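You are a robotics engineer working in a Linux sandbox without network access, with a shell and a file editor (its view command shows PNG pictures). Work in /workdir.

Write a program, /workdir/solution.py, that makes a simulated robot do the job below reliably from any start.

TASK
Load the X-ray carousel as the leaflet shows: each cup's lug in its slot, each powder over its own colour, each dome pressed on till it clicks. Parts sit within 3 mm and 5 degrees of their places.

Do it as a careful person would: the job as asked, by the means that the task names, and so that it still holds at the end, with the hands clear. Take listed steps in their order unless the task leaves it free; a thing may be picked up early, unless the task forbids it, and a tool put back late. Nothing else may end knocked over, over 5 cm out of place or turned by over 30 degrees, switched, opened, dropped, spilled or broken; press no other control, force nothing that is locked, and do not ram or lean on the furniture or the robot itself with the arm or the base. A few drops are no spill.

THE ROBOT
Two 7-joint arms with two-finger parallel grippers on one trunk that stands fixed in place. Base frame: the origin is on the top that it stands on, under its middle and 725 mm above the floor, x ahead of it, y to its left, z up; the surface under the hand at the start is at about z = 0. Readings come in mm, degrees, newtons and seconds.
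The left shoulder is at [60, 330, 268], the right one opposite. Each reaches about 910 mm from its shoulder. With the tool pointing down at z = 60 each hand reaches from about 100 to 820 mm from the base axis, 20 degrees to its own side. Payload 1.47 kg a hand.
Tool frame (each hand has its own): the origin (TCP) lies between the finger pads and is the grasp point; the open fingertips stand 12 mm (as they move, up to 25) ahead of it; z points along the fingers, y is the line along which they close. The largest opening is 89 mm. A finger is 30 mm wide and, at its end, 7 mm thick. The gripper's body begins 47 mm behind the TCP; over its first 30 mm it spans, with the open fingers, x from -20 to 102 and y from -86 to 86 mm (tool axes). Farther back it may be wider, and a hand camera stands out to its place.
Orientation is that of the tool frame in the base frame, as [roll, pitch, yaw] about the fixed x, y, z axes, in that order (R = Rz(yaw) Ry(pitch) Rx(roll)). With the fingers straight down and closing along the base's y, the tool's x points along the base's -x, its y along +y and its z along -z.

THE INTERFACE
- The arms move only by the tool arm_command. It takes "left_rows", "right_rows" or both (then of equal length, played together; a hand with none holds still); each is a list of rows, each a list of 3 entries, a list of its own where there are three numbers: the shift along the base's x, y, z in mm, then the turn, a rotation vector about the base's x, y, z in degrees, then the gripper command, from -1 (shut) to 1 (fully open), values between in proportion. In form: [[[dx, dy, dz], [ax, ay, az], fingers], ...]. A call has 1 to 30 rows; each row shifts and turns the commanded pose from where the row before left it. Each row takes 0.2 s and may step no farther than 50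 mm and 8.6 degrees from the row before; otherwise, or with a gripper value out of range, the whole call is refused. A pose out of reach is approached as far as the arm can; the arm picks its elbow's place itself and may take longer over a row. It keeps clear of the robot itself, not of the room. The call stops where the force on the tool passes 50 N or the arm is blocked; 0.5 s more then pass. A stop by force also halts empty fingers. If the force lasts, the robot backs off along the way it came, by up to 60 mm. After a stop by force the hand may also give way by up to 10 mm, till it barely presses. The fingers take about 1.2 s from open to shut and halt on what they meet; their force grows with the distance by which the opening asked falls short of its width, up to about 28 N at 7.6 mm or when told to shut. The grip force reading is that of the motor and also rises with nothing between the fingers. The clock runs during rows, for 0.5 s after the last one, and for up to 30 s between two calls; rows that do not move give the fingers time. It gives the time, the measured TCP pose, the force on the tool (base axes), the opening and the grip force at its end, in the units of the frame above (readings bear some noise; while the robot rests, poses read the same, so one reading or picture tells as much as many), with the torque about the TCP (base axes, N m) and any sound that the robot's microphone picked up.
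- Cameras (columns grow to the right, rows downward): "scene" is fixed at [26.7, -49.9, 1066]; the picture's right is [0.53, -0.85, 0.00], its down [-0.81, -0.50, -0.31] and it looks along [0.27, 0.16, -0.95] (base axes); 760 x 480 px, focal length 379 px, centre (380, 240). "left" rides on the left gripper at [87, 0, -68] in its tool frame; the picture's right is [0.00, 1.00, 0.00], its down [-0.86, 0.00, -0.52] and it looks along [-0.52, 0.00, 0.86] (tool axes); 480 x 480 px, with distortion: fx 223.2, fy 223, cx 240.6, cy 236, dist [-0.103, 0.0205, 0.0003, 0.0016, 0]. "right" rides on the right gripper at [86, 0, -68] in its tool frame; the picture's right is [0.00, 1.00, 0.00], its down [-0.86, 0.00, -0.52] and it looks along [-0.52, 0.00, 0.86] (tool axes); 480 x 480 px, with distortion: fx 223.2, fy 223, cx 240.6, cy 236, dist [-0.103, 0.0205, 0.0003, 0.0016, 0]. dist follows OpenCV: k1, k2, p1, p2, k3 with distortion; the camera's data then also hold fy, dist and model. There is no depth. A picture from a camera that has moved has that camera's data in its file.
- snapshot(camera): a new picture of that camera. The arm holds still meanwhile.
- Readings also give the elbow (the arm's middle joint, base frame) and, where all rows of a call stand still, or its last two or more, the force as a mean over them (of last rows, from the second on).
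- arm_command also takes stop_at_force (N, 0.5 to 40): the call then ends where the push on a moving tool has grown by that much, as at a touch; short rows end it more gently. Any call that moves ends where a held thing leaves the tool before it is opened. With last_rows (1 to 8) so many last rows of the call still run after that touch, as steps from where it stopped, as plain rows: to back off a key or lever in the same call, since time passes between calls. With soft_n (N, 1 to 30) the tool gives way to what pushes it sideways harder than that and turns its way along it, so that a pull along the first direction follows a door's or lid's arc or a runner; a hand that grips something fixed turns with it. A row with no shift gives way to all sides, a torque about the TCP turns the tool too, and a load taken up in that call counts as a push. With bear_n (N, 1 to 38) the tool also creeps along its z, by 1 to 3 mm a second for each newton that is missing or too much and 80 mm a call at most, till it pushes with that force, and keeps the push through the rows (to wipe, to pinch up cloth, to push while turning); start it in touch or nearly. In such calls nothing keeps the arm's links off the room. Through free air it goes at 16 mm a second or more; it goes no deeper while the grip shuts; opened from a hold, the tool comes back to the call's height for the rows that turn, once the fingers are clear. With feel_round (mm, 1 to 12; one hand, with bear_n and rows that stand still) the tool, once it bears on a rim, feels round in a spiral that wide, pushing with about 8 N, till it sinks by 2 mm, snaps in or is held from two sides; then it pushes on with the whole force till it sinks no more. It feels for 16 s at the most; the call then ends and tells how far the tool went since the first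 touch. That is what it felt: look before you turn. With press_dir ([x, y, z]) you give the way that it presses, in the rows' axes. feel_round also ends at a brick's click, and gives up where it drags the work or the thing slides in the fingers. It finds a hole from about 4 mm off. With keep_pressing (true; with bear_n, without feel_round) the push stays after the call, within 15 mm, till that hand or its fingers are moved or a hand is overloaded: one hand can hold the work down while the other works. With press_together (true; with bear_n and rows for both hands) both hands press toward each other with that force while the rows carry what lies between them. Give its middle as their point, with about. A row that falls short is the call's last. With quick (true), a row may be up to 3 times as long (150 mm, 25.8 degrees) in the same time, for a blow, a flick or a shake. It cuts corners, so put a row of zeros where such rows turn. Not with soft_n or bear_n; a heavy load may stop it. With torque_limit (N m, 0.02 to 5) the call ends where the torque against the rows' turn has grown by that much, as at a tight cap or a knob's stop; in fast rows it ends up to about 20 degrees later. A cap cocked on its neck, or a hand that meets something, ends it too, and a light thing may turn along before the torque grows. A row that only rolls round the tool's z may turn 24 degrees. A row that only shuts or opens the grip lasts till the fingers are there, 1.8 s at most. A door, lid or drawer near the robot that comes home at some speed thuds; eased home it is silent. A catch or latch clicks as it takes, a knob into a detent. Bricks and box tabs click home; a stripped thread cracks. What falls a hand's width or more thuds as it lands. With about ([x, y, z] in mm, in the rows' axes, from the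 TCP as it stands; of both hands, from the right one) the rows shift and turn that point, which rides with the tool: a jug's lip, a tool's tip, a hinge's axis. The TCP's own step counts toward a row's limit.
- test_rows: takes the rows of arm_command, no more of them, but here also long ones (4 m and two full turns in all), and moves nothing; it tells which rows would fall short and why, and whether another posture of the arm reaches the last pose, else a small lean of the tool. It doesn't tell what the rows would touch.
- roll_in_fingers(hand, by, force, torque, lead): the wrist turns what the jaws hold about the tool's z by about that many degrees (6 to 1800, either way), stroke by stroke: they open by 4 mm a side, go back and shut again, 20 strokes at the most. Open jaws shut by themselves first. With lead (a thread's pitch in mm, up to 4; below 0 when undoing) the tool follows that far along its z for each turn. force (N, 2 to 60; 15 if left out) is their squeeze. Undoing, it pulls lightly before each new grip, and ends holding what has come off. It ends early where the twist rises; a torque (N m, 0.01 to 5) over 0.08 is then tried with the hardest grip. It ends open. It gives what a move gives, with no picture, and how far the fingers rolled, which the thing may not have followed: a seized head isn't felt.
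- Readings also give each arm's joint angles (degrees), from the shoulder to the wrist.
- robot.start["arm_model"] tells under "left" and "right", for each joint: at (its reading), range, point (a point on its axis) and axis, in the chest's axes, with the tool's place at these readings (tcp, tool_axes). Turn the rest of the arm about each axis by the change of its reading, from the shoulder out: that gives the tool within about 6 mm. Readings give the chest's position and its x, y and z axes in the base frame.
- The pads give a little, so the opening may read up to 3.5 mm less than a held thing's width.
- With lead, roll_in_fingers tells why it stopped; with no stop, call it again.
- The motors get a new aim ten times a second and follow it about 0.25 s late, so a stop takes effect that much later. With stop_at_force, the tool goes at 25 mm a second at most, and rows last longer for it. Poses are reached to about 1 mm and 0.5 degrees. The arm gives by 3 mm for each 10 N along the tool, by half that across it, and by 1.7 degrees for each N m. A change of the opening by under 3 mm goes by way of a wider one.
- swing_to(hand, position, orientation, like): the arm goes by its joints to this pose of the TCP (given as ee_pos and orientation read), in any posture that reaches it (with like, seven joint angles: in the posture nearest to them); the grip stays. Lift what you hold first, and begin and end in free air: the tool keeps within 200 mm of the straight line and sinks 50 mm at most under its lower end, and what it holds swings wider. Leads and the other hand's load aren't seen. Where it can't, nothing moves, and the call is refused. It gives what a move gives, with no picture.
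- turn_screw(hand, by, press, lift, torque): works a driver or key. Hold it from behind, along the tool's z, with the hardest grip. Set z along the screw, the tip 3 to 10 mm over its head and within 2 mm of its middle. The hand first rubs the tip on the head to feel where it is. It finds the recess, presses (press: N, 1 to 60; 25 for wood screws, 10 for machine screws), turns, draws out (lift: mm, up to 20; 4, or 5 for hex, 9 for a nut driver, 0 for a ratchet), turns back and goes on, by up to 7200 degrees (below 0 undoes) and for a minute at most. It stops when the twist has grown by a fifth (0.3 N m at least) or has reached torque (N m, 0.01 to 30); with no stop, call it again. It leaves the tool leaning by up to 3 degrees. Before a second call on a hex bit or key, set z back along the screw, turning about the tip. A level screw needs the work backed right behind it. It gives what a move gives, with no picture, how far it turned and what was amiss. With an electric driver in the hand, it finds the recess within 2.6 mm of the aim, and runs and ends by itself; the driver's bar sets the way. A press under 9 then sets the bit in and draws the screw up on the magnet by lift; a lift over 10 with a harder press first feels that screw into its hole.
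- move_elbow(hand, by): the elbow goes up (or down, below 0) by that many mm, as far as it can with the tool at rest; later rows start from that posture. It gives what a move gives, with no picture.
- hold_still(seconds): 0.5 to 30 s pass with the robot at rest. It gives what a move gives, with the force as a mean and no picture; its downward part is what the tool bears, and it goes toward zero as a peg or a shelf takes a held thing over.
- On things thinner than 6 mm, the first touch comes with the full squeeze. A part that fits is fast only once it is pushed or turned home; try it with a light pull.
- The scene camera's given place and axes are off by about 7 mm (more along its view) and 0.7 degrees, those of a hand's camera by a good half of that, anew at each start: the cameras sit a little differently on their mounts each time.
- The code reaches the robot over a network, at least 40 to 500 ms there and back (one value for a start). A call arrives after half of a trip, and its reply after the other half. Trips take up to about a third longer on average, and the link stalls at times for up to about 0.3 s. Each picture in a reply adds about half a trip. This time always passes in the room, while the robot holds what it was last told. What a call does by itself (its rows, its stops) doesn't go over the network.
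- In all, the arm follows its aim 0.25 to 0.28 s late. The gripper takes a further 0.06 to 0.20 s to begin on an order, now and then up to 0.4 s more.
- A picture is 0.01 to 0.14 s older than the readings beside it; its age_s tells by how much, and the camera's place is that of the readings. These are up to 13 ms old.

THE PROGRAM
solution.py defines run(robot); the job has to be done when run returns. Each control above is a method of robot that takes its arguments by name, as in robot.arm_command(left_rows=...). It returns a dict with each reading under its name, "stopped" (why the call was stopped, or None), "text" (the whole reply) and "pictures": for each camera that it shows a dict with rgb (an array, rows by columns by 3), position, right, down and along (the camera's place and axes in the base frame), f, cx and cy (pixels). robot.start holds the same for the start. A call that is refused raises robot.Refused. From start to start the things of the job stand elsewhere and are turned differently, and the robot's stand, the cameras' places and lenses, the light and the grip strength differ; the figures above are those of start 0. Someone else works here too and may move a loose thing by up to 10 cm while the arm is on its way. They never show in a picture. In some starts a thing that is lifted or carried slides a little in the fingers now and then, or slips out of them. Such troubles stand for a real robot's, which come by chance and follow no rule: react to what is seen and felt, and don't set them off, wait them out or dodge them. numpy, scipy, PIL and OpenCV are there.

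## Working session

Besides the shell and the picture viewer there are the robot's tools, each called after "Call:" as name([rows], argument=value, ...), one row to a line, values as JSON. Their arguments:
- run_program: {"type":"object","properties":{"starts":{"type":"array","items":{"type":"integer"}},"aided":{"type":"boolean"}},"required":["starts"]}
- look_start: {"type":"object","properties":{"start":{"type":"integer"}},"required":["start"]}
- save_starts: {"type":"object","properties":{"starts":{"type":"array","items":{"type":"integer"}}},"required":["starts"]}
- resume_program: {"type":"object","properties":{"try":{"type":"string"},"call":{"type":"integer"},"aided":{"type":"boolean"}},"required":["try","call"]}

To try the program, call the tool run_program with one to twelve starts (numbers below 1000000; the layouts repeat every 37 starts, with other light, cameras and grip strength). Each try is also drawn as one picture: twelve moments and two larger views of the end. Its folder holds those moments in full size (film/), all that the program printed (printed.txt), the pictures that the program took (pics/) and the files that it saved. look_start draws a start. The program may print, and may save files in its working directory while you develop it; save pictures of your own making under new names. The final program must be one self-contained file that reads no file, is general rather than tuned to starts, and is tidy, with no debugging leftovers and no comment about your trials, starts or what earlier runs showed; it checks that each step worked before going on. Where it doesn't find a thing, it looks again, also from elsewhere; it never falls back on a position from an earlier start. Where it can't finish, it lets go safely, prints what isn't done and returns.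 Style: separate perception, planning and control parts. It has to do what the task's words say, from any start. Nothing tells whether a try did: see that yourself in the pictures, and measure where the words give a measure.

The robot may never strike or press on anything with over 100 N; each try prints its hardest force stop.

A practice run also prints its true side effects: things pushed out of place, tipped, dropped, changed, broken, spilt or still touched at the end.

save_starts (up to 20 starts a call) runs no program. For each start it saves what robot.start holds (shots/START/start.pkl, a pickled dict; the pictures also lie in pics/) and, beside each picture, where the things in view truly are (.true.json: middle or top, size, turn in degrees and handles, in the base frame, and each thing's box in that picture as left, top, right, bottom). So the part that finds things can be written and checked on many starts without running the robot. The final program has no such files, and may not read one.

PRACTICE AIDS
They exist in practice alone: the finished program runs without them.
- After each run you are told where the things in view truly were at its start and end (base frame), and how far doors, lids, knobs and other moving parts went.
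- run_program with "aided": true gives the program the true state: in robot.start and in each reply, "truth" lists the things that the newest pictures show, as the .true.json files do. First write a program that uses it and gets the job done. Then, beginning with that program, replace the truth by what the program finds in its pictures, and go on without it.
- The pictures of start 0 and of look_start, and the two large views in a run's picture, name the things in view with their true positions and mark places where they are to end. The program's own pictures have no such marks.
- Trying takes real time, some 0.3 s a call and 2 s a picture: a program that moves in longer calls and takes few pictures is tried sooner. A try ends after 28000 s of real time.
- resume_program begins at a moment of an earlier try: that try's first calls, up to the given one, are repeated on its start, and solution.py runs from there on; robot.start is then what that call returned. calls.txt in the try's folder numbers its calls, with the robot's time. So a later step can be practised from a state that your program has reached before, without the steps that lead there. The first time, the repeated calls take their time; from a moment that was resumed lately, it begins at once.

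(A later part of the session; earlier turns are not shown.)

Call:
run_program(starts=[400,382,383,384,385,389,393,395,398,399,401,403], aided=true)

```text
start 400: the program ran to its end; ended at 455 s after 272 calls; force stops 0; side effects: none; picture: runs/042_start400/film.png
truly, at the start (base frame, mm): sample carousel middle [243.0, 224.0, 19.0], turned 50.0 degrees; sample cup middle [491.0, 387.0, 11.0], turned -11.0 degrees; sample cup middle [387.0, 351.0, 11.0], turned 132.0 degrees; sample cup middle [711.0, 270.0, 11.0], turned 21.0 degrees; sample cup middle [287.0, 458.0, 11.0], turned 109.0 degrees; yellow powder sample middle [43.0, 155.0, 7.0], turned -33.0 degrees; sample dome middle [513.0, 264.0, 12.0], turned -109.0 degrees; sample dome middle [447.0, 461.0, 12.0], turned 100.0 degrees; sample dome middle [292.0, 76.0, 12.0], turned -156.0 degrees; leaflet middle [520.0, 53.0, 133.0], turned -139.0 degrees
truly, at the end (base frame, mm): sample carousel middle [243.0, 223.0, 19.0], turned 49.0 degrees; sample cup middle [246.0, 166.0, 23.0], turned -86.0 degrees; blue powder sample middle [189.0, 220.0, 36.0], turned -33.0 degrees; sample cup middle [238.0, 280.0, 23.0], turned 95.0 degrees; red powder sample middle [238.0, 276.0, 36.0], turned 103.0 degrees; sample cup middle [186.0, 220.0, 23.0], turned -176.0 degrees; green powder sample middle [295.0, 228.0, 36.0], turned -8.0 degrees; sample cup middle [299.0, 228.0, 23.0], turned 4.0 degrees; yellow powder sample middle [246.0, 170.0, 36.0], turned -19.0 degrees; sample dome middle [189.0, 220.0, 40.0], turned -145.0 degrees; sample dome middle [238.0, 276.0, 40.0], turned 105.0 degrees; sample dome middle [295.0, 228.0, 40.0], turned -93.0 degrees; sample dome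 middle [246.0, 170.0, 40.0], turned -152.0 degrees; leaflet middle [520.0, 53.0, 133.0], turned -139.0 degrees
Setback: a cup is not where it was seen.
The carousel is loaded.

start 382: the program ran to its end; ended at 435 s after 270 calls; force stops 0; side effects: none; picture: runs/042_start382/film.png
truly, at the start (base frame, mm): sample carousel middle [389.0, -179.0, 19.0], turned -53.0 degrees; sample cup middle [325.0, 67.0, 11.0], turned 107.0 degrees; blue powder sample middle [594.0, -431.0, 7.0], turned 11.0 degrees; sample cup middle [215.0, -67.0, 11.0], turned -159.0 degrees; red powder sample middle [571.0, -286.0, 7.0], turned 105.0 degrees; sample cup middle [260.0, -360.0, 11.0], turned -103.0 degrees; green powder sample middle [242.0, -441.0, 7.0], turned -161.0 degrees; sample cup middle [53.0, 178.0, 11.0], turned 57.0 degrees; yellow powder sample middle [416.0, -428.0, 7.0], turned 63.0 degrees; sample dome middle [173.0, -179.0, 12.0], turned -130.0 degrees; sample dome middle [108.0, -48.0, 12.0], turned -19.0 degrees; sample dome middle [460.0, -329.0, 12.0], turned -148.0 degrees; sample dome middle [625.0, -600.0, 12.0], turned -178.0 degrees; leaflet middle [631.0, -21.0, 133.0], turned -43.0 degrees
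truly, at the end (base frame, mm): sample carousel middle [389.0, -178.0, 19.0], turned -53.0 degrees; sample cup middle [397.0, -123.0, 23.0], turned 82.0 degrees; blue powder sample middle [396.0, -126.0, 36.0], turned 14.0 degrees; sample cup middle [333.0, -172.0, 23.0], turned 172.0 degrees; red powder sample middle [442.0, -185.0, 36.0], turned 107.0 degrees; sample cup middle [382.0, -235.0, 23.0], turned -98.0 degrees; green powder sample middle [382.0, -232.0, 36.0], turned -159.0 degrees; sample cup middle [445.0, -186.0, 23.0], turned -9.0 degrees; yellow powder sample middle [336.0, -172.0, 36.0], turned 66.0 degrees; sample dome middle [396.0, -127.0, 40.0], turned -137.0 degrees; sample dome middle [336.0, -172.0, 40.0], turned -7.0 degrees; sample dome middle [441.0, -185.0, 40.0], turned -146.0 degrees; sample dome middle [382.0, -232.0, 40.0], turned -166.0 degrees; box of nitrile gloves middle [297.0, 410.0, 33.0], turned -41.0 degrees; leaflet middle [631.0, -21.0, 133.0], turned -43.0 degrees
Setback: stopped in row 7 (left hand): the force on the tool changed by as much as was asked.
Setback: a cup is not where it was seen.
The carousel is loaded.

start 383: the program ran to its end; ended at 629 s after 285 calls; force stops 0; side effects: none; picture: runs/042_start383/film.png
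truly, at the start (base frame, mm): sample carousel middle [234.0, 124.0, 19.0], turned 76.0 degrees; sample cup middle [247.0, 407.0, 11.0], turned -91.0 degrees; blue powder sample middle [318.0, 266.0, 7.0], turned -116.0 degrees; sample cup middle [417.0, 788.0, 11.0], turned 177.0 degrees; red powder sample middle [484.0, 86.0, 7.0], turned 5.0 degrees; sample cup middle [435.0, 650.0, 11.0], turned 91.0 degrees; green powder sample middle [426.0, 104.0, 7.0], turned -102.0 degrees; sample cup middle [352.0, 574.0, 11.0], turned -30.0 degrees; yellow powder sample middle [316.0, -24.0, 7.0], turned 8.0 degrees; sample dome middle [100.0, 559.0, 12.0], turned 92.0 degrees; sample dome middle [330.0, 485.0, 12.0], turned -93.0 degrees; sample dome middle [149.0, -42.0, 12.0], turned 110.0 degrees; sample dome middle [228.0, -107.0, 12.0], turned 118.0 degrees; leaflet middle [629.0, 319.0, 133.0], turned -86.0 degrees
truly, at the end (base frame, mm): sample carousel middle [234.0, 124.0, 19.0], turned 76.0 degrees; sample cup middle [186.0, 95.0, 23.0], turned -149.0 degrees; blue powder sample middle [189.0, 97.0, 36.0], turned -131.0 degrees; sample cup middle [205.0, 173.0, 23.0], turned 120.0 degrees; red powder sample middle [207.0, 170.0, 36.0], turned -5.0 degrees; sample cup middle [283.0, 154.0, 23.0], turned 31.0 degrees; green powder sample middle [280.0, 152.0, 36.0], turned -109.0 degrees; sample cup middle [263.0, 75.0, 23.0], turned -59.0 degrees; yellow powder sample middle [261.0, 78.0, 36.0], turned -3.0 degrees; sample dome middle [207.0, 170.0, 40.0], turned 72.0 degrees; sample dome middle [280.0, 152.0, 40.0], turned -92.0 degrees; sample dome middle [261.0, 78.0, 40.0], turned 110.0 degrees; sample dome middle [189.0, 97.0, 40.0], turned 128.0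 degrees
Setback: stopped in row 5 (left hand): the held thing left the tool.
The carousel is loaded.

start 384: the program ran to its end; ended at 512 s after 281 calls; force stops 0; side effects: none; picture: runs/042_start384/film.png
truly, at the start (base frame, mm): sample carousel middle [239.0, 121.0, 19.0], turned -129.0 degrees; sample cup middle [439.0, 342.0, 11.0], turned 143.0 degrees; blue powder sample middle [410.0, 111.0, 7.0], turned -143.0 degrees; sample cup middle [348.0, 350.0, 11.0], turned -36.0 degrees; red powder sample middle [153.0, -50.0, 7.0], turned 24.0 degrees; sample cup middle [240.0, 298.0, 11.0], turned 117.0 degrees; green powder sample middle [317.0, -69.0, 7.0], turned 1.0 degrees; sample cup middle [403.0, 502.0, 11.0], turned 170.0 degrees; yellow powder sample middle [467.0, -183.0, 7.0], turned -176.0 degrees; sample dome middle [306.0, 502.0, 12.0], turned 64.0 degrees; sample dome middle [294.0, -322.0, 12.0], turned 167.0 degrees; sample dome middle [83.0, -214.0, 12.0], turned 151.0 degrees; leaflet middle [605.0, 185.0, 133.0], turned -89.0 degrees; box of nitrile gloves middle [700.0, 580.0, 33.0], turned -86.0 degrees
truly, at the end (base frame, mm): sample carousel middle [239.0, 121.0, 19.0], turned -130.0 degrees; sample cup middle [235.0, 178.0, 23.0], turned 95.0 degrees; blue powder sample middle [292.0, 127.0, 36.0], turned -138.0 degrees; sample cup middle [296.0, 127.0, 23.0], turned 5.0 degrees; red powder sample middle [244.0, 68.0, 36.0], turned 30.0 degrees; sample cup middle [182.0, 116.0, 23.0], turned -175.0 degrees; green powder sample middle [186.0, 117.0, 36.0], turned 6.0 degrees; sample cup middle [244.0, 65.0, 23.0], turned -85.0 degrees; yellow powder sample middle [236.0, 174.0, 36.0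], turned -171.0 degrees; sample dome middle [235.0, 174.0, 40.0], turned 42.0 degrees; sample dome middle [292.0, 126.0, 40.0], turned 60.0 degrees; sample dome middle [186.0, 117.0, 40.0], turned -179.0 degrees; sample dome middle [244.0, 69.0, 40.0], turned 127.0 degrees
Setback: the left hand did not get hold of the cup.
The carousel is loaded.

start 385: the program ran to its end; ended at 435 s after 246 calls; force stops 0; side effects: none; picture: runs/042_start385/film.png
truly, at the start (base frame, mm): sample carousel middle [315.0, 200.0, 19.0], turned -90.0 degrees; sample cup middle [443.0, 564.0, 11.0], turned 107.0 degrees; blue powder sample middle [443.0, 375.0, 7.0], turned -16.0 degrees; sample cup middle [298.0, 370.0, 11.0], turned 88.0 degrees; red powder sample middle [367.0, 37.0, 7.0], turned -38.0 degrees; sample cup middle [453.0, 220.0, 11.0], turned 5.0 degrees; green powder sample middle [355.0, -56.0, 7.0], turned -151.0 degrees; sample cup middle [412.0, 449.0, 11.0], turned -102.0 degrees; yellow powder sample middle [91.0, -150.0, 7.0], turned 32.0 degrees; sample dome middle [170.0, 475.0, 12.0], turned -37.0 degrees; sample dome middle [316.0, 572.0, 12.0], turned 10.0 degrees; sample dome middle [186.0, 3.0, 12.0], turned -127.0 degrees; sample dome middle [251.0, -100.0, 12.0], turned -35.0 degrees; leaflet middle [627.0, 188.0, 133.0], turned -101.0 degrees
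truly, at the end (base frame, mm): sample carousel middle [315.0, 200.0, 19.0], turned -89.0 degrees; sample cup middle [273.0, 239.0, 23.0], turned 136.0 degrees; blue powder sample middle [352.0, 239.0, 36.0], turned -29.0 degrees; sample cup middle [354.0, 241.0, 23.0], turned 47.0 degrees; red powder sample middle [354.0, 162.0, 36.0], turned -41.0 degrees; sample cup middle [356.0, 160.0, 23.0], turned -44.0 degrees; green powder sample middle [278.0, 162.0, 36.0], turned -156.0 degrees; sample cup middle [275.0, 159.0, 23.0], turned -134.0 degrees; yellow powder sample middle [276.0, 237.0, 36.0], turned 16.0 degrees; sample dome middle [276.0, 237.0, 40.0], turned -81.0 degrees; sample dome middle [352.0, 238.0, 40.0], turned 35.0 degrees; sample dome middle [278.0, 162.0, 40.0], turned -130.0 degrees; sample dome middle [353.0, 163.0, 40.0], turned -29.0 degrees
Setback: the left hand did not get hold of the cup.
The carousel is loaded.

start 389: the program ran to its end; ended at 497 s after 302 calls; force stops 0; side effects: none; picture: runs/042_start389/film.png
truly, at the start (base frame, mm): sample carousel middle [331.0, 187.0, 19.0], turned -97.0 degrees; sample cup middle [282.0, 518.0, 11.0], turned 117.0 degrees; blue powder sample middle [429.0, 52.0, 7.0], turned -13.0 degrees; sample cup middle [209.0, 545.0, 11.0], turned -103.0 degrees; red powder sample middle [380.0, -274.0, 7.0], turned 13.0 degrees; sample cup middle [172.0, 685.0, 11.0], turned 115.0 degrees; green powder sample middle [291.0, 51.0, 7.0], turned 1.0 degrees; sample cup middle [337.0, 382.0, 11.0], turned 19.0 degrees; sample dome middle [161.0, 264.0, 12.0], turned 171.0 degrees; sample dome middle [384.0, 538.0, 12.0], turned -99.0 degrees; sample dome middle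 [397.0, -39.0, 12.0], turned -105.0 degrees; sample dome middle [434.0, -161.0, 12.0], turned -99.0 degrees; leaflet middle [594.0, 131.0, 133.0], turned -88.0 degrees
truly, at the end (base frame, mm): sample carousel middle [331.0, 188.0, 19.0], turned -98.0 degrees; sample cup middle [297.0, 234.0, 23.0], turned 126.0 degrees; blue powder sample middle [373.0, 219.0, 36.0], turned -7.0 degrees; sample cup middle [286.0, 153.0, 23.0], turned -143.0 degrees; red powder sample middle [364.0, 145.0, 36.0], turned 30.0 degrees; sample cup middle [366.0, 142.0, 23.0], turned -53.0 degrees; green powder sample middle [289.0, 156.0, 36.0], turned -3.0 degrees; sample cup middle [376.0, 222.0, 23.0], turned 37.0 degrees; yellow powder sample middle [299.0, 231.0, 36.0], turned 46.0 degrees; sample dome middle [299.0, 231.0, 40.0], turned 176.0 degrees; sample dome middle [373.0, 220.0, 40.0], turned -93.0 degrees; sample dome middle [363.0, 145.0, 40.0], turned -118.0 degrees; sample dome middle [289.0, 156.0, 40.0], turned -81.0 degrees
Setback: stopped in row 5 (left hand): the held thing left the tool.
Setback: the left hand did not get hold of the cup.
Setback: stopped in row 14 (right hand): the held thing left the tool.
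The carousel is loaded.

start 393: the program ran to its end; ended at 714 s after 409 calls; force stops 0; side effects: none; picture: runs/042_start393/film.png
truly, at the start (base frame, mm): sample carousel middle [225.0, -147.0, 19.0], turned -99.0 degrees; sample cup middle [117.0, 31.0, 11.0], turned 168.0 degrees; blue powder sample middle [238.0, -10.0, 7.0], turned 144.0 degrees; sample cup middle [396.0, -116.0, 11.0], turned -33.0 degrees; sample cup middle [171.0, 135.0, 11.0], turned -153.0 degrees; green powder sample middle [317.0, -404.0, 7.0], turned 76.0 degrees; sample cup middle [211.0, 276.0, 11.0], turned 37.0 degrees; yellow powder sample middle [362.0, 32.0, 7.0], turned -168.0 degrees; sample dome middle [321.0, 230.0, 12.0], turned 52.0 degrees; sample dome middle [477.0, -493.0, 12.0], turned -137.0 degrees; sample dome middle [330.0, -308.0, 12.0], turned -171.0 degrees; leaflet middle [627.0, -65.0, 133.0], turned -99.0 degrees
truly, at the end (base frame, mm): sample carousel middle [224.0, -148.0, 19.0], turned -100.0 degrees; sample cup middle [257.0, -194.0, 23.0], turned -54.0 degrees; blue powder sample middle [268.0, -117.0, 36.0], turned 139.0 degrees; sample cup middle [270.0, -115.0, 23.0], turned 35.0 degrees; red powder sample middle [255.0, -191.0, 36.0], turned -106.0 degrees; sample cup middle [192.0, -101.0, 23.0], turned 125.0 degrees; green powder sample middle [181.0, -177.0, 36.0], turned 100.0 degrees; sample cup middle [178.0, -180.0, 23.0], turned -145.0 degrees; yellow powder sample middle [194.0, -104.0, 36.0], turned -172.0 degrees; sample dome middle [181.0, -178.0, 40.0], turned -147.0 degrees; sample dome middle [254.0, -191.0, 40.0], turned 38.0 degrees; sample dome middle [194.0, -104.0, 40.0], turned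 -122.0 degrees; sample dome middle [267.0, -117.0, 40.0], turned -166.0 degrees
Setback: a cup is not where it was seen.
Setback: stopped in row 5 (right hand): the held thing left the tool.
Setback: the right hand did not get hold of the dome.
The carousel is loaded.

start 395: the program ran to its end; ended at 360 s after 231 calls; force stops 0; side effects: none; picture: runs/042_start395/film.png
truly, at the start (base frame, mm): sample carousel middle [315.0, 200.0, 19.0], turned -90.0 degrees; sample cup middle [336.0, 619.0, 11.0], turned 104.0 degrees; blue powder sample middle [442.0, 278.0, 7.0], turned -82.0 degrees; sample cup middle [346.0, 372.0, 11.0], turned -47.0 degrees; red powder sample middle [463.0, 165.0, 7.0], turned -123.0 degrees; sample cup middle [462.0, 621.0, 11.0], turned -61.0 degrees; green powder sample middle [400.0, 71.0, 7.0], turned 65.0 degrees; sample cup middle [93.0, 485.0, 11.0], turned -172.0 degrees; yellow powder sample middle [277.0, 73.0, 7.0], turned -170.0 degrees; sample dome middle [455.0, 451.0, 12.0], turned -96.0 degrees; sample dome middle [153.0, 412.0, 12.0], turned 82.0 degrees; sample dome middle [168.0, 20.0, 12.0], turned 126.0 degrees; sample dome middle [136.0, 240.0, 12.0], turned -49.0 degrees; leaflet middle [626.0, 126.0, 133.0], turned -97.0 degrees
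truly, at the end (base frame, mm): sample carousel middle [315.0, 200.0, 19.0], turned -90.0 degrees; sample cup middle [355.0, 240.0, 23.0], turned 44.0 degrees; blue powder sample middle [352.0, 237.0, 36.0], turned -88.0 degrees; sample cup middle [355.0, 160.0, 23.0], turned -44.0 degrees; red powder sample middle [352.0, 163.0, 36.0], turned -128.0 degrees; sample cup middle [274.0, 160.0, 23.0], turned -135.0 degrees; green powder sample middle [277.0, 162.0, 36.0], turned 60.0 degrees; sample cup middle [274.0, 240.0, 23.0], turned 135.0 degrees; yellow powder sample middle [277.0, 237.0, 36.0], turned -175.0 degrees; sample dome middle [353.0, 237.0, 40.0], turned -92.0 degrees; sample dome middle [277.0, 237.0, 40.0], turned 67.0 degrees; sample dome middle [277.0, 162.0, 40.0], turned 131.0 degrees; sample dome middle [352.0, 163.0, 40.0], turned -44.0 degrees
The carousel is loaded.

start 398: the program ran to its end; ended at 465 s after 284 calls; force stops 0; side effects: none; picture: runs/042_start398/film.png
truly, at the start (base frame, mm): sample carousel middle [258.0, -57.0, 19.0], turned -164.0 degrees; sample cup middle [201.0, 195.0, 11.0], turned 36.0 degrees; blue powder sample middle [403.0, -268.0, 7.0], turned -39.0 degrees; sample cup middle [467.0, 43.0, 11.0], turned 169.0 degrees; red powder sample middle [301.0, -240.0, 7.0], turned -169.0 degrees; sample cup middle [232.0, 436.0, 11.0], turned 93.0 degrees; green powder sample middle [400.0, -371.0, 7.0], turned -120.0 degrees; sample cup middle [419.0, 388.0, 11.0], turned 161.0 degrees; yellow powder sample middle [270.0, 103.0, 7.0], turned 0.0 degrees; sample dome middle [314.0, 476.0, 12.0], turned 14.0 degrees; sample dome middle [422.0, 118.0, 12.0], turned 36.0 degrees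; sample dome middle [465.0, -170.0, 12.0], turned 7.0 degrees; sample dome middle [276.0, -390.0, 12.0], turned 30.0 degrees; leaflet middle [635.0, 4.0, 133.0], turned -94.0 degrees
truly, at the end (base frame, mm): sample carousel middle [258.0, -57.0, 19.0], turned -164.0 degrees; sample cup middle [286.0, -8.0, 23.0], turned 61.0 degrees; blue powder sample middle [304.0, -84.0, 36.0], turned -38.0 degrees; sample cup middle [209.0, -30.0, 23.0], turned 152.0 degrees; red powder sample middle [233.0, -103.0, 36.0], turned -169.0 degrees; sample cup middle [231.0, -107.0, 23.0], turned -119.0 degrees; green powder sample middle [212.0, -32.0, 36.0], turned -110.0 degrees; sample cup middle [307.0, -85.0, 23.0], turned -29.0 degrees; yellow powder sample middle [284.0, -11.0, 36.0], turned 1.0 degrees; sample dome middle [212.0, -32.0, 40.0], turned 5.0 degrees; sample dome middle [284.0, -11.0, 40.0], turned 37.0 degrees; sample dome middle [304.0, -83.0, 40.0], turned -6.0 degrees; sample dome middle [233.0, -103.0, 40.0], turned 30.0 degrees
Setback: a cup is not where it was seen.
Setback: the right hand did not get hold of the dome.
The carousel is loaded.

start 399: the program ran to its end; ended at 374 s after 234 calls; force stops 0; side effects: none; picture: runs/042_start399/film.png
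truly, at the start (base frame, mm): sample carousel middle [300.0, 170.0, 19.0], turned -2.0 degrees; sample cup middle [342.0, 439.0, 11.0], turned 82.0 degrees; blue powder sample middle [373.0, -139.0, 7.0], turned 34.0 degrees; sample cup middle [395.0, 515.0, 11.0], turned 146.0 degrees; red powder sample middle [307.0, -3.0, 7.0], turned 51.0 degrees; sample cup middle [225.0, 334.0, 11.0], turned -166.0 degrees; green powder sample middle [308.0, -236.0, 7.0], turned 40.0 degrees; sample cup middle [385.0, 348.0, 11.0], turned 115.0 degrees; yellow powder sample middle [127.0, 249.0, 7.0], turned 104.0 degrees; sample dome middle [233.0, 433.0, 12.0], turned -99.0 degrees; sample dome middle [226.0, 506.0, 12.0], turned 79.0 degrees; sample dome middle [243.0, -123.0, 12.0], turned -126.0 degrees; sample dome middle [439.0, -176.0, 12.0], turned 174.0 degrees; leaflet middle [564.0, 133.0, 133.0], turned -95.0 degrees
truly, at the end (base frame, mm): sample carousel middle [300.0, 170.0, 19.0], turned -2.0 degrees; sample cup middle [261.0, 212.0, 23.0], turned 133.0 degrees; blue powder sample middle [264.0, 209.0, 36.0], turned 46.0 degrees; sample cup middle [339.0, 129.0, 23.0], turned -47.0 degrees; red powder sample middle [338.0, 206.0, 36.0], turned 63.0 degrees; sample cup middle [258.0, 131.0, 23.0], turned -137.0 degrees; green powder sample middle [336.0, 131.0, 36.0], turned 43.0 degrees; sample cup middle [341.0, 208.0, 23.0], turned 43.0 degrees; yellow powder sample middle [260.0, 134.0, 36.0], turned 107.0 degrees; sample dome middle [338.0, 206.0, 40.0], turned -97.0 degrees; sample dome middle [264.0, 209.0, 40.0], turned 81.0 degrees; sample dome middle [336.0, 131.0, 40.0], turned -124.0 degrees; sample dome middle [260.0, 134.0, 40.0], turned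 -174.0 degrees
The carousel is loaded.

start 401: the program ran to its end; ended at 488 s after 247 calls; force stops 0; side effects: none; picture: runs/042_start401/film.png
truly, at the start (base frame, mm): sample carousel middle [360.0, -104.0, 19.0], turned 5.0 degrees; sample cup middle [105.0, -17.0, 11.0], turned 7.0 degrees; blue powder sample middle [373.0, -267.0, 7.0], turned 19.0 degrees; sample cup middle [196.0, -97.0, 11.0], turned 153.0 degrees; red powder sample middle [247.0, -404.0, 7.0], turned -129.0 degrees; sample cup middle [421.0, 158.0, 11.0], turned -171.0 degrees; green powder sample middle [199.0, -180.0, 7.0], turned 101.0 degrees; sample cup middle [341.0, 203.0, 11.0], turned -143.0 degrees; yellow powder sample middle [373.0, -350.0, 7.0], turned 16.0 degrees; sample dome middle [156.0, 146.0, 12.0], turned -58.0 degrees; sample dome middle [251.0, 264.0, 12.0], turned -40.0 degrees; sample dome middle [466.0, -475.0, 12.0], turned 80.0 degrees; sample dome middle [146.0, -240.0, 12.0], turned 166.0 degrees; leaflet middle [604.0, -183.0, 133.0], turned -83.0 degrees
truly, at the end (base frame, mm): sample carousel middle [360.0, -104.0, 19.0], turned 5.0 degrees; sample cup middle [397.0, -60.0, 23.0], turned 50.0 degrees; blue powder sample middle [320.0, -70.0, 36.0], turned 9.0 degrees; sample cup middle [403.0, -140.0, 23.0], turned -40.0 degrees; red powder sample middle [395.0, -63.0, 36.0], turned -130.0 degrees; sample cup middle [317.0, -68.0, 23.0], turned 140.0 degrees; green powder sample middle [401.0, -138.0, 36.0], turned 91.0 degrees; sample cup middle [323.0, -148.0, 23.0], turned -129.0 degrees; yellow powder sample middle [326.0, -145.0, 36.0], turned 7.0 degrees; sample dome middle [320.0, -70.0, 40.0],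 turned -69.0 degrees; sample dome middle [394.0, -63.0, 40.0], turned -20.0 degrees; sample dome middle [400.0, -138.0, 40.0], turned 70.0 degrees; sample dome middle [326.0, -145.0, 40.0], turned 166.0 degrees; box of nitrile gloves middle [700.0, 380.0, 33.0], turned -86.0 degrees
The carousel is loaded.

start 403: the program ran to its end; ended at 383 s after 238 calls; force stops 0; side effects: none; picture: runs/042_start403/film.png
truly, at the start (base frame, mm): sample carousel middle [236.0, 125.0, 19.0], turned -96.0 degrees; sample cup middle [386.0, 291.0, 11.0], turned 155.0 degrees; blue powder sample middle [400.0, 201.0, 7.0], turned 120.0 degrees; sample cup middle [429.0, 498.0, 11.0], turned 4.0 degrees; red powder sample middle [383.0, 26.0, 7.0], turned -167.0 degrees; sample cup middle [313.0, 375.0, 11.0], turned -48.0 degrees; green powder sample middle [401.0, 107.0, 7.0], turned 70.0 degrees; sample cup middle [251.0, 550.0, 11.0], turned 82.0 degrees; yellow powder sample middle [242.0, -29.0, 7.0], turned -169.0 degrees; sample dome middle [243.0, 296.0, 12.0], turned -104.0 degrees; sample dome middle [204.0, 449.0, 12.0], turned -60.0 degrees; sample dome middle [414.0, -70.0, 12.0], turned -57.0 degrees; sample dome middle [362.0, -160.0, 12.0], turned -27.0 degrees; leaflet middle [606.0, 94.0, 133.0], turned -86.0 degrees; box of nitrile gloves middle [700.0, 630.0, 33.0], turned -86.0 degrees
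truly, at the end (base frame, mm): sample carousel middle [237.0, 126.0, 19.0], turned -97.0 degrees; sample cup middle [201.0, 170.0, 23.0], turned 128.0 degrees; blue powder sample middle [278.0, 158.0, 36.0], turned 118.0 degrees; sample cup middle [192.0, 91.0, 23.0], turned -141.0 degrees; red powder sample middle [269.0, 84.0, 36.0], turned -159.0 degrees; sample cup middle [272.0, 81.0, 23.0], turned -52.0 degrees; green powder sample middle [195.0, 94.0, 36.0], turned 69.0 degrees; sample cup middle [281.0, 161.0, 23.0], turned 38.0 degrees; yellow powder sample middle [203.0, 167.0, 36.0], turned -162.0 degrees; sample dome middle [203.0, 167.0, 40.0], turned -106.0 degrees; sample dome middle [278.0, 159.0, 40.0], turned -82.0 degrees; sample dome middle [269.0, 84.0, 40.0], turned -59.0 degrees; sample dome middle [195.0, 93.0, 40.0], turned -38.0 degrees
The carousel is loaded.
```

```bash
cd /workdir; for d in runs/042*; do echo $d search $(grep -c "^search" $d/log.txt) exam $(grep -c "^examine" $d/log.txt) seek $(grep -c "^seek_lost" $d/log.txt) snaps $(grep -c "HEARD snap" $d/log.txt) other $(grep HEARD $d/log.txt | grep -v -c "HEARD snap"); done; grep -B4 -A5 "SETBACK in pick stopped" runs/042_start382/log.txt | cut -c1-200; grep -E "^(reach_for|search|examine|seek_lost|SETBACK|LYING|FALLEN)" runs/042_start393/log.txt | cut -c1-75 | uniq -c
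```

```text
runs/042_start382 search 0 exam 0 seek 0 snaps 4 other 0
runs/042_start383 search 0 exam 0 seek 1 snaps 4 other 0
runs/042_start384 search 0 exam 0 seek 0 snaps 4 other 0
runs/042_start385 search 0 exam 0 seek 0 snaps 4 other 0
runs/042_start389 search 0 exam 0 seek 0 snaps 4 other 0
runs/042_start393 search 0 exam 0 seek 1 snaps 4 other 0
runs/042_start395 search 0 exam 0 seek 0 snaps 4 other 0
runs/042_start398 search 0 exam 0 seek 0 snaps 4 other 0
runs/042_start399 search 0 exam 0 seek 0 snaps 4 other 0
runs/042_start400 search 2 exam 1 seek 0 snaps 4 other 0
runs/042_start401 search 0 exam 0 seek 0 snaps 4 other 0
runs/042_start403 search 0 exam 0 seek 0 snaps 4 other 0
   #35 t64.1 arm_c l n3  [217.9 -64.4 111.4] [ 179.9    0.2 -148.2] F [ 0.5  0.4 -0.1] gap 57.8 J [ 46   2  22 136  -1  42 -79]   
  reach_for -> yellow cost 17 [219.2 -65.7   0. ] yaw -158.2 tilt 0.0 tool [426.5 -68.1  31.3 -80.1  -0. ] | TRUE sample cup err [ 0.4 -0.1  0. ] yaw -159.0 tilt 0
   #36 t65.8 arm_c l n5  [218.3 -66.8  61. ] [ 179.9    0.2 -148.2] F [ 0.6  0.  -0.4] gap 57.8 J [ 47  10  21 137  -6  34 -75]   
   #37 t67.9 arm_c l n8 {'stop_at_force': 6} [219.8 -67.6  36.8] [-179.6    0.2 -148.2] F [0.5 1.1 1.9] gap 57.8 J [ 50  13  17 138  -8  30 -74] STOP stopped in row 7 (left hand): the force on the too
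SETBACK in pick stopped in row 7 (left hand): the force on the tool changed by as much as was asked
recover left
   #38 t69.7 arm_c l n6  [220.8 -68.5 104.7] [ 179.9    0.  -148.2] F [-0.2  0.3  0.2] gap 57.8 J [ 48   4  20 135  -2  41 -79]   
   #39 t71.3 arm_c l n2  [220.8 -68.5 104.6] [ 179.9    0.  -148.2] F [-0.3  0.2 -0.4] gap 88.7 J [ 48   4  20 135  -2  41 -79]   
   #40 snap 8 left
reach_for =========== left cup [271.8 -96.9   0. ] yaw -160.8 tilt 0.0 real 95 | d[459,-328]e19s8 rp[573,-284]e5s7 bp[589,-408]e12s7 d[624,-601]e21s9 gp[239,-441]e16s8 yp[423,-423]e17s7 c[264,-356]e9s
      1 reach_for =========== left cup [ 393.2 -107.5    0. ] yaw -31.6 tilt 0.0 re
      1 reach_for =========== right cup [ 325.1 -355.8    0. ] yaw -92.1 tilt 0.0 r
      1 SETBACK in reach_for a cup is not where it was seen
      1 reach_for =========== right cup [182.2 142.7   0. ] yaw -154.7 tilt 0.0 rea
      1 reach_for =========== right cup [120.7  30.4   0. ] yaw 168.1 tilt 0.0 real
      1 reach_for =========== left cup [207.4 272.2   0. ] yaw 48.4 tilt 0.0 real 2
      1 reach_for =========== left cup [199.7 225.   -0. ] yaw 15.1 tilt 0.0 real 2
      1 reach_for =========== left blue powder [238.4 -10.2  -0. ] yaw 0.0 tilt 0.0
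      1 reach_for =========== left yellow powder [361.9  31.5   0. ] yaw 0.0 tilt 0
      1 reach_for =========== right red powder [ 209.9 -391.7    0. ] yaw 0.0 tilt 
      1 reach_for =========== right green powder [ 317. -404.    0.] yaw 0.0 tilt 0
      1 SETBACK in seat stopped in row 5 (right hand): the held thing left the tool
      1 seek_lost right
      1 FALLEN 3 green [ 321.2 -402.     7. ] yaw 0.0 tilt 0.0 0 True [([321.0, -40
      1 reach_for =========== right green powder [ 321.2 -402.     0. ] yaw 0.0 til
      1 reach_for =========== right dome [ 330.3 -307.8    0. ] yaw 0.0 tilt 0.0 re
      1 SETBACK in pick the right hand did not get hold of the dome
      1 reach_for =========== right dome [ 374.7 -256.3    0. ] yaw 0.0 tilt 0.0 re
      1 reach_for =========== right dome [ 476.9 -494.2    0. ] yaw 0.0 tilt 0.0 re
      1 reach_for =========== right dome [322.6 218.5   0. ] yaw 0.0 tilt 0.0 real 
      1 reach_for =========== left dome [280.5 399.    0. ] yaw 0.0 tilt 0.0 real 6
```

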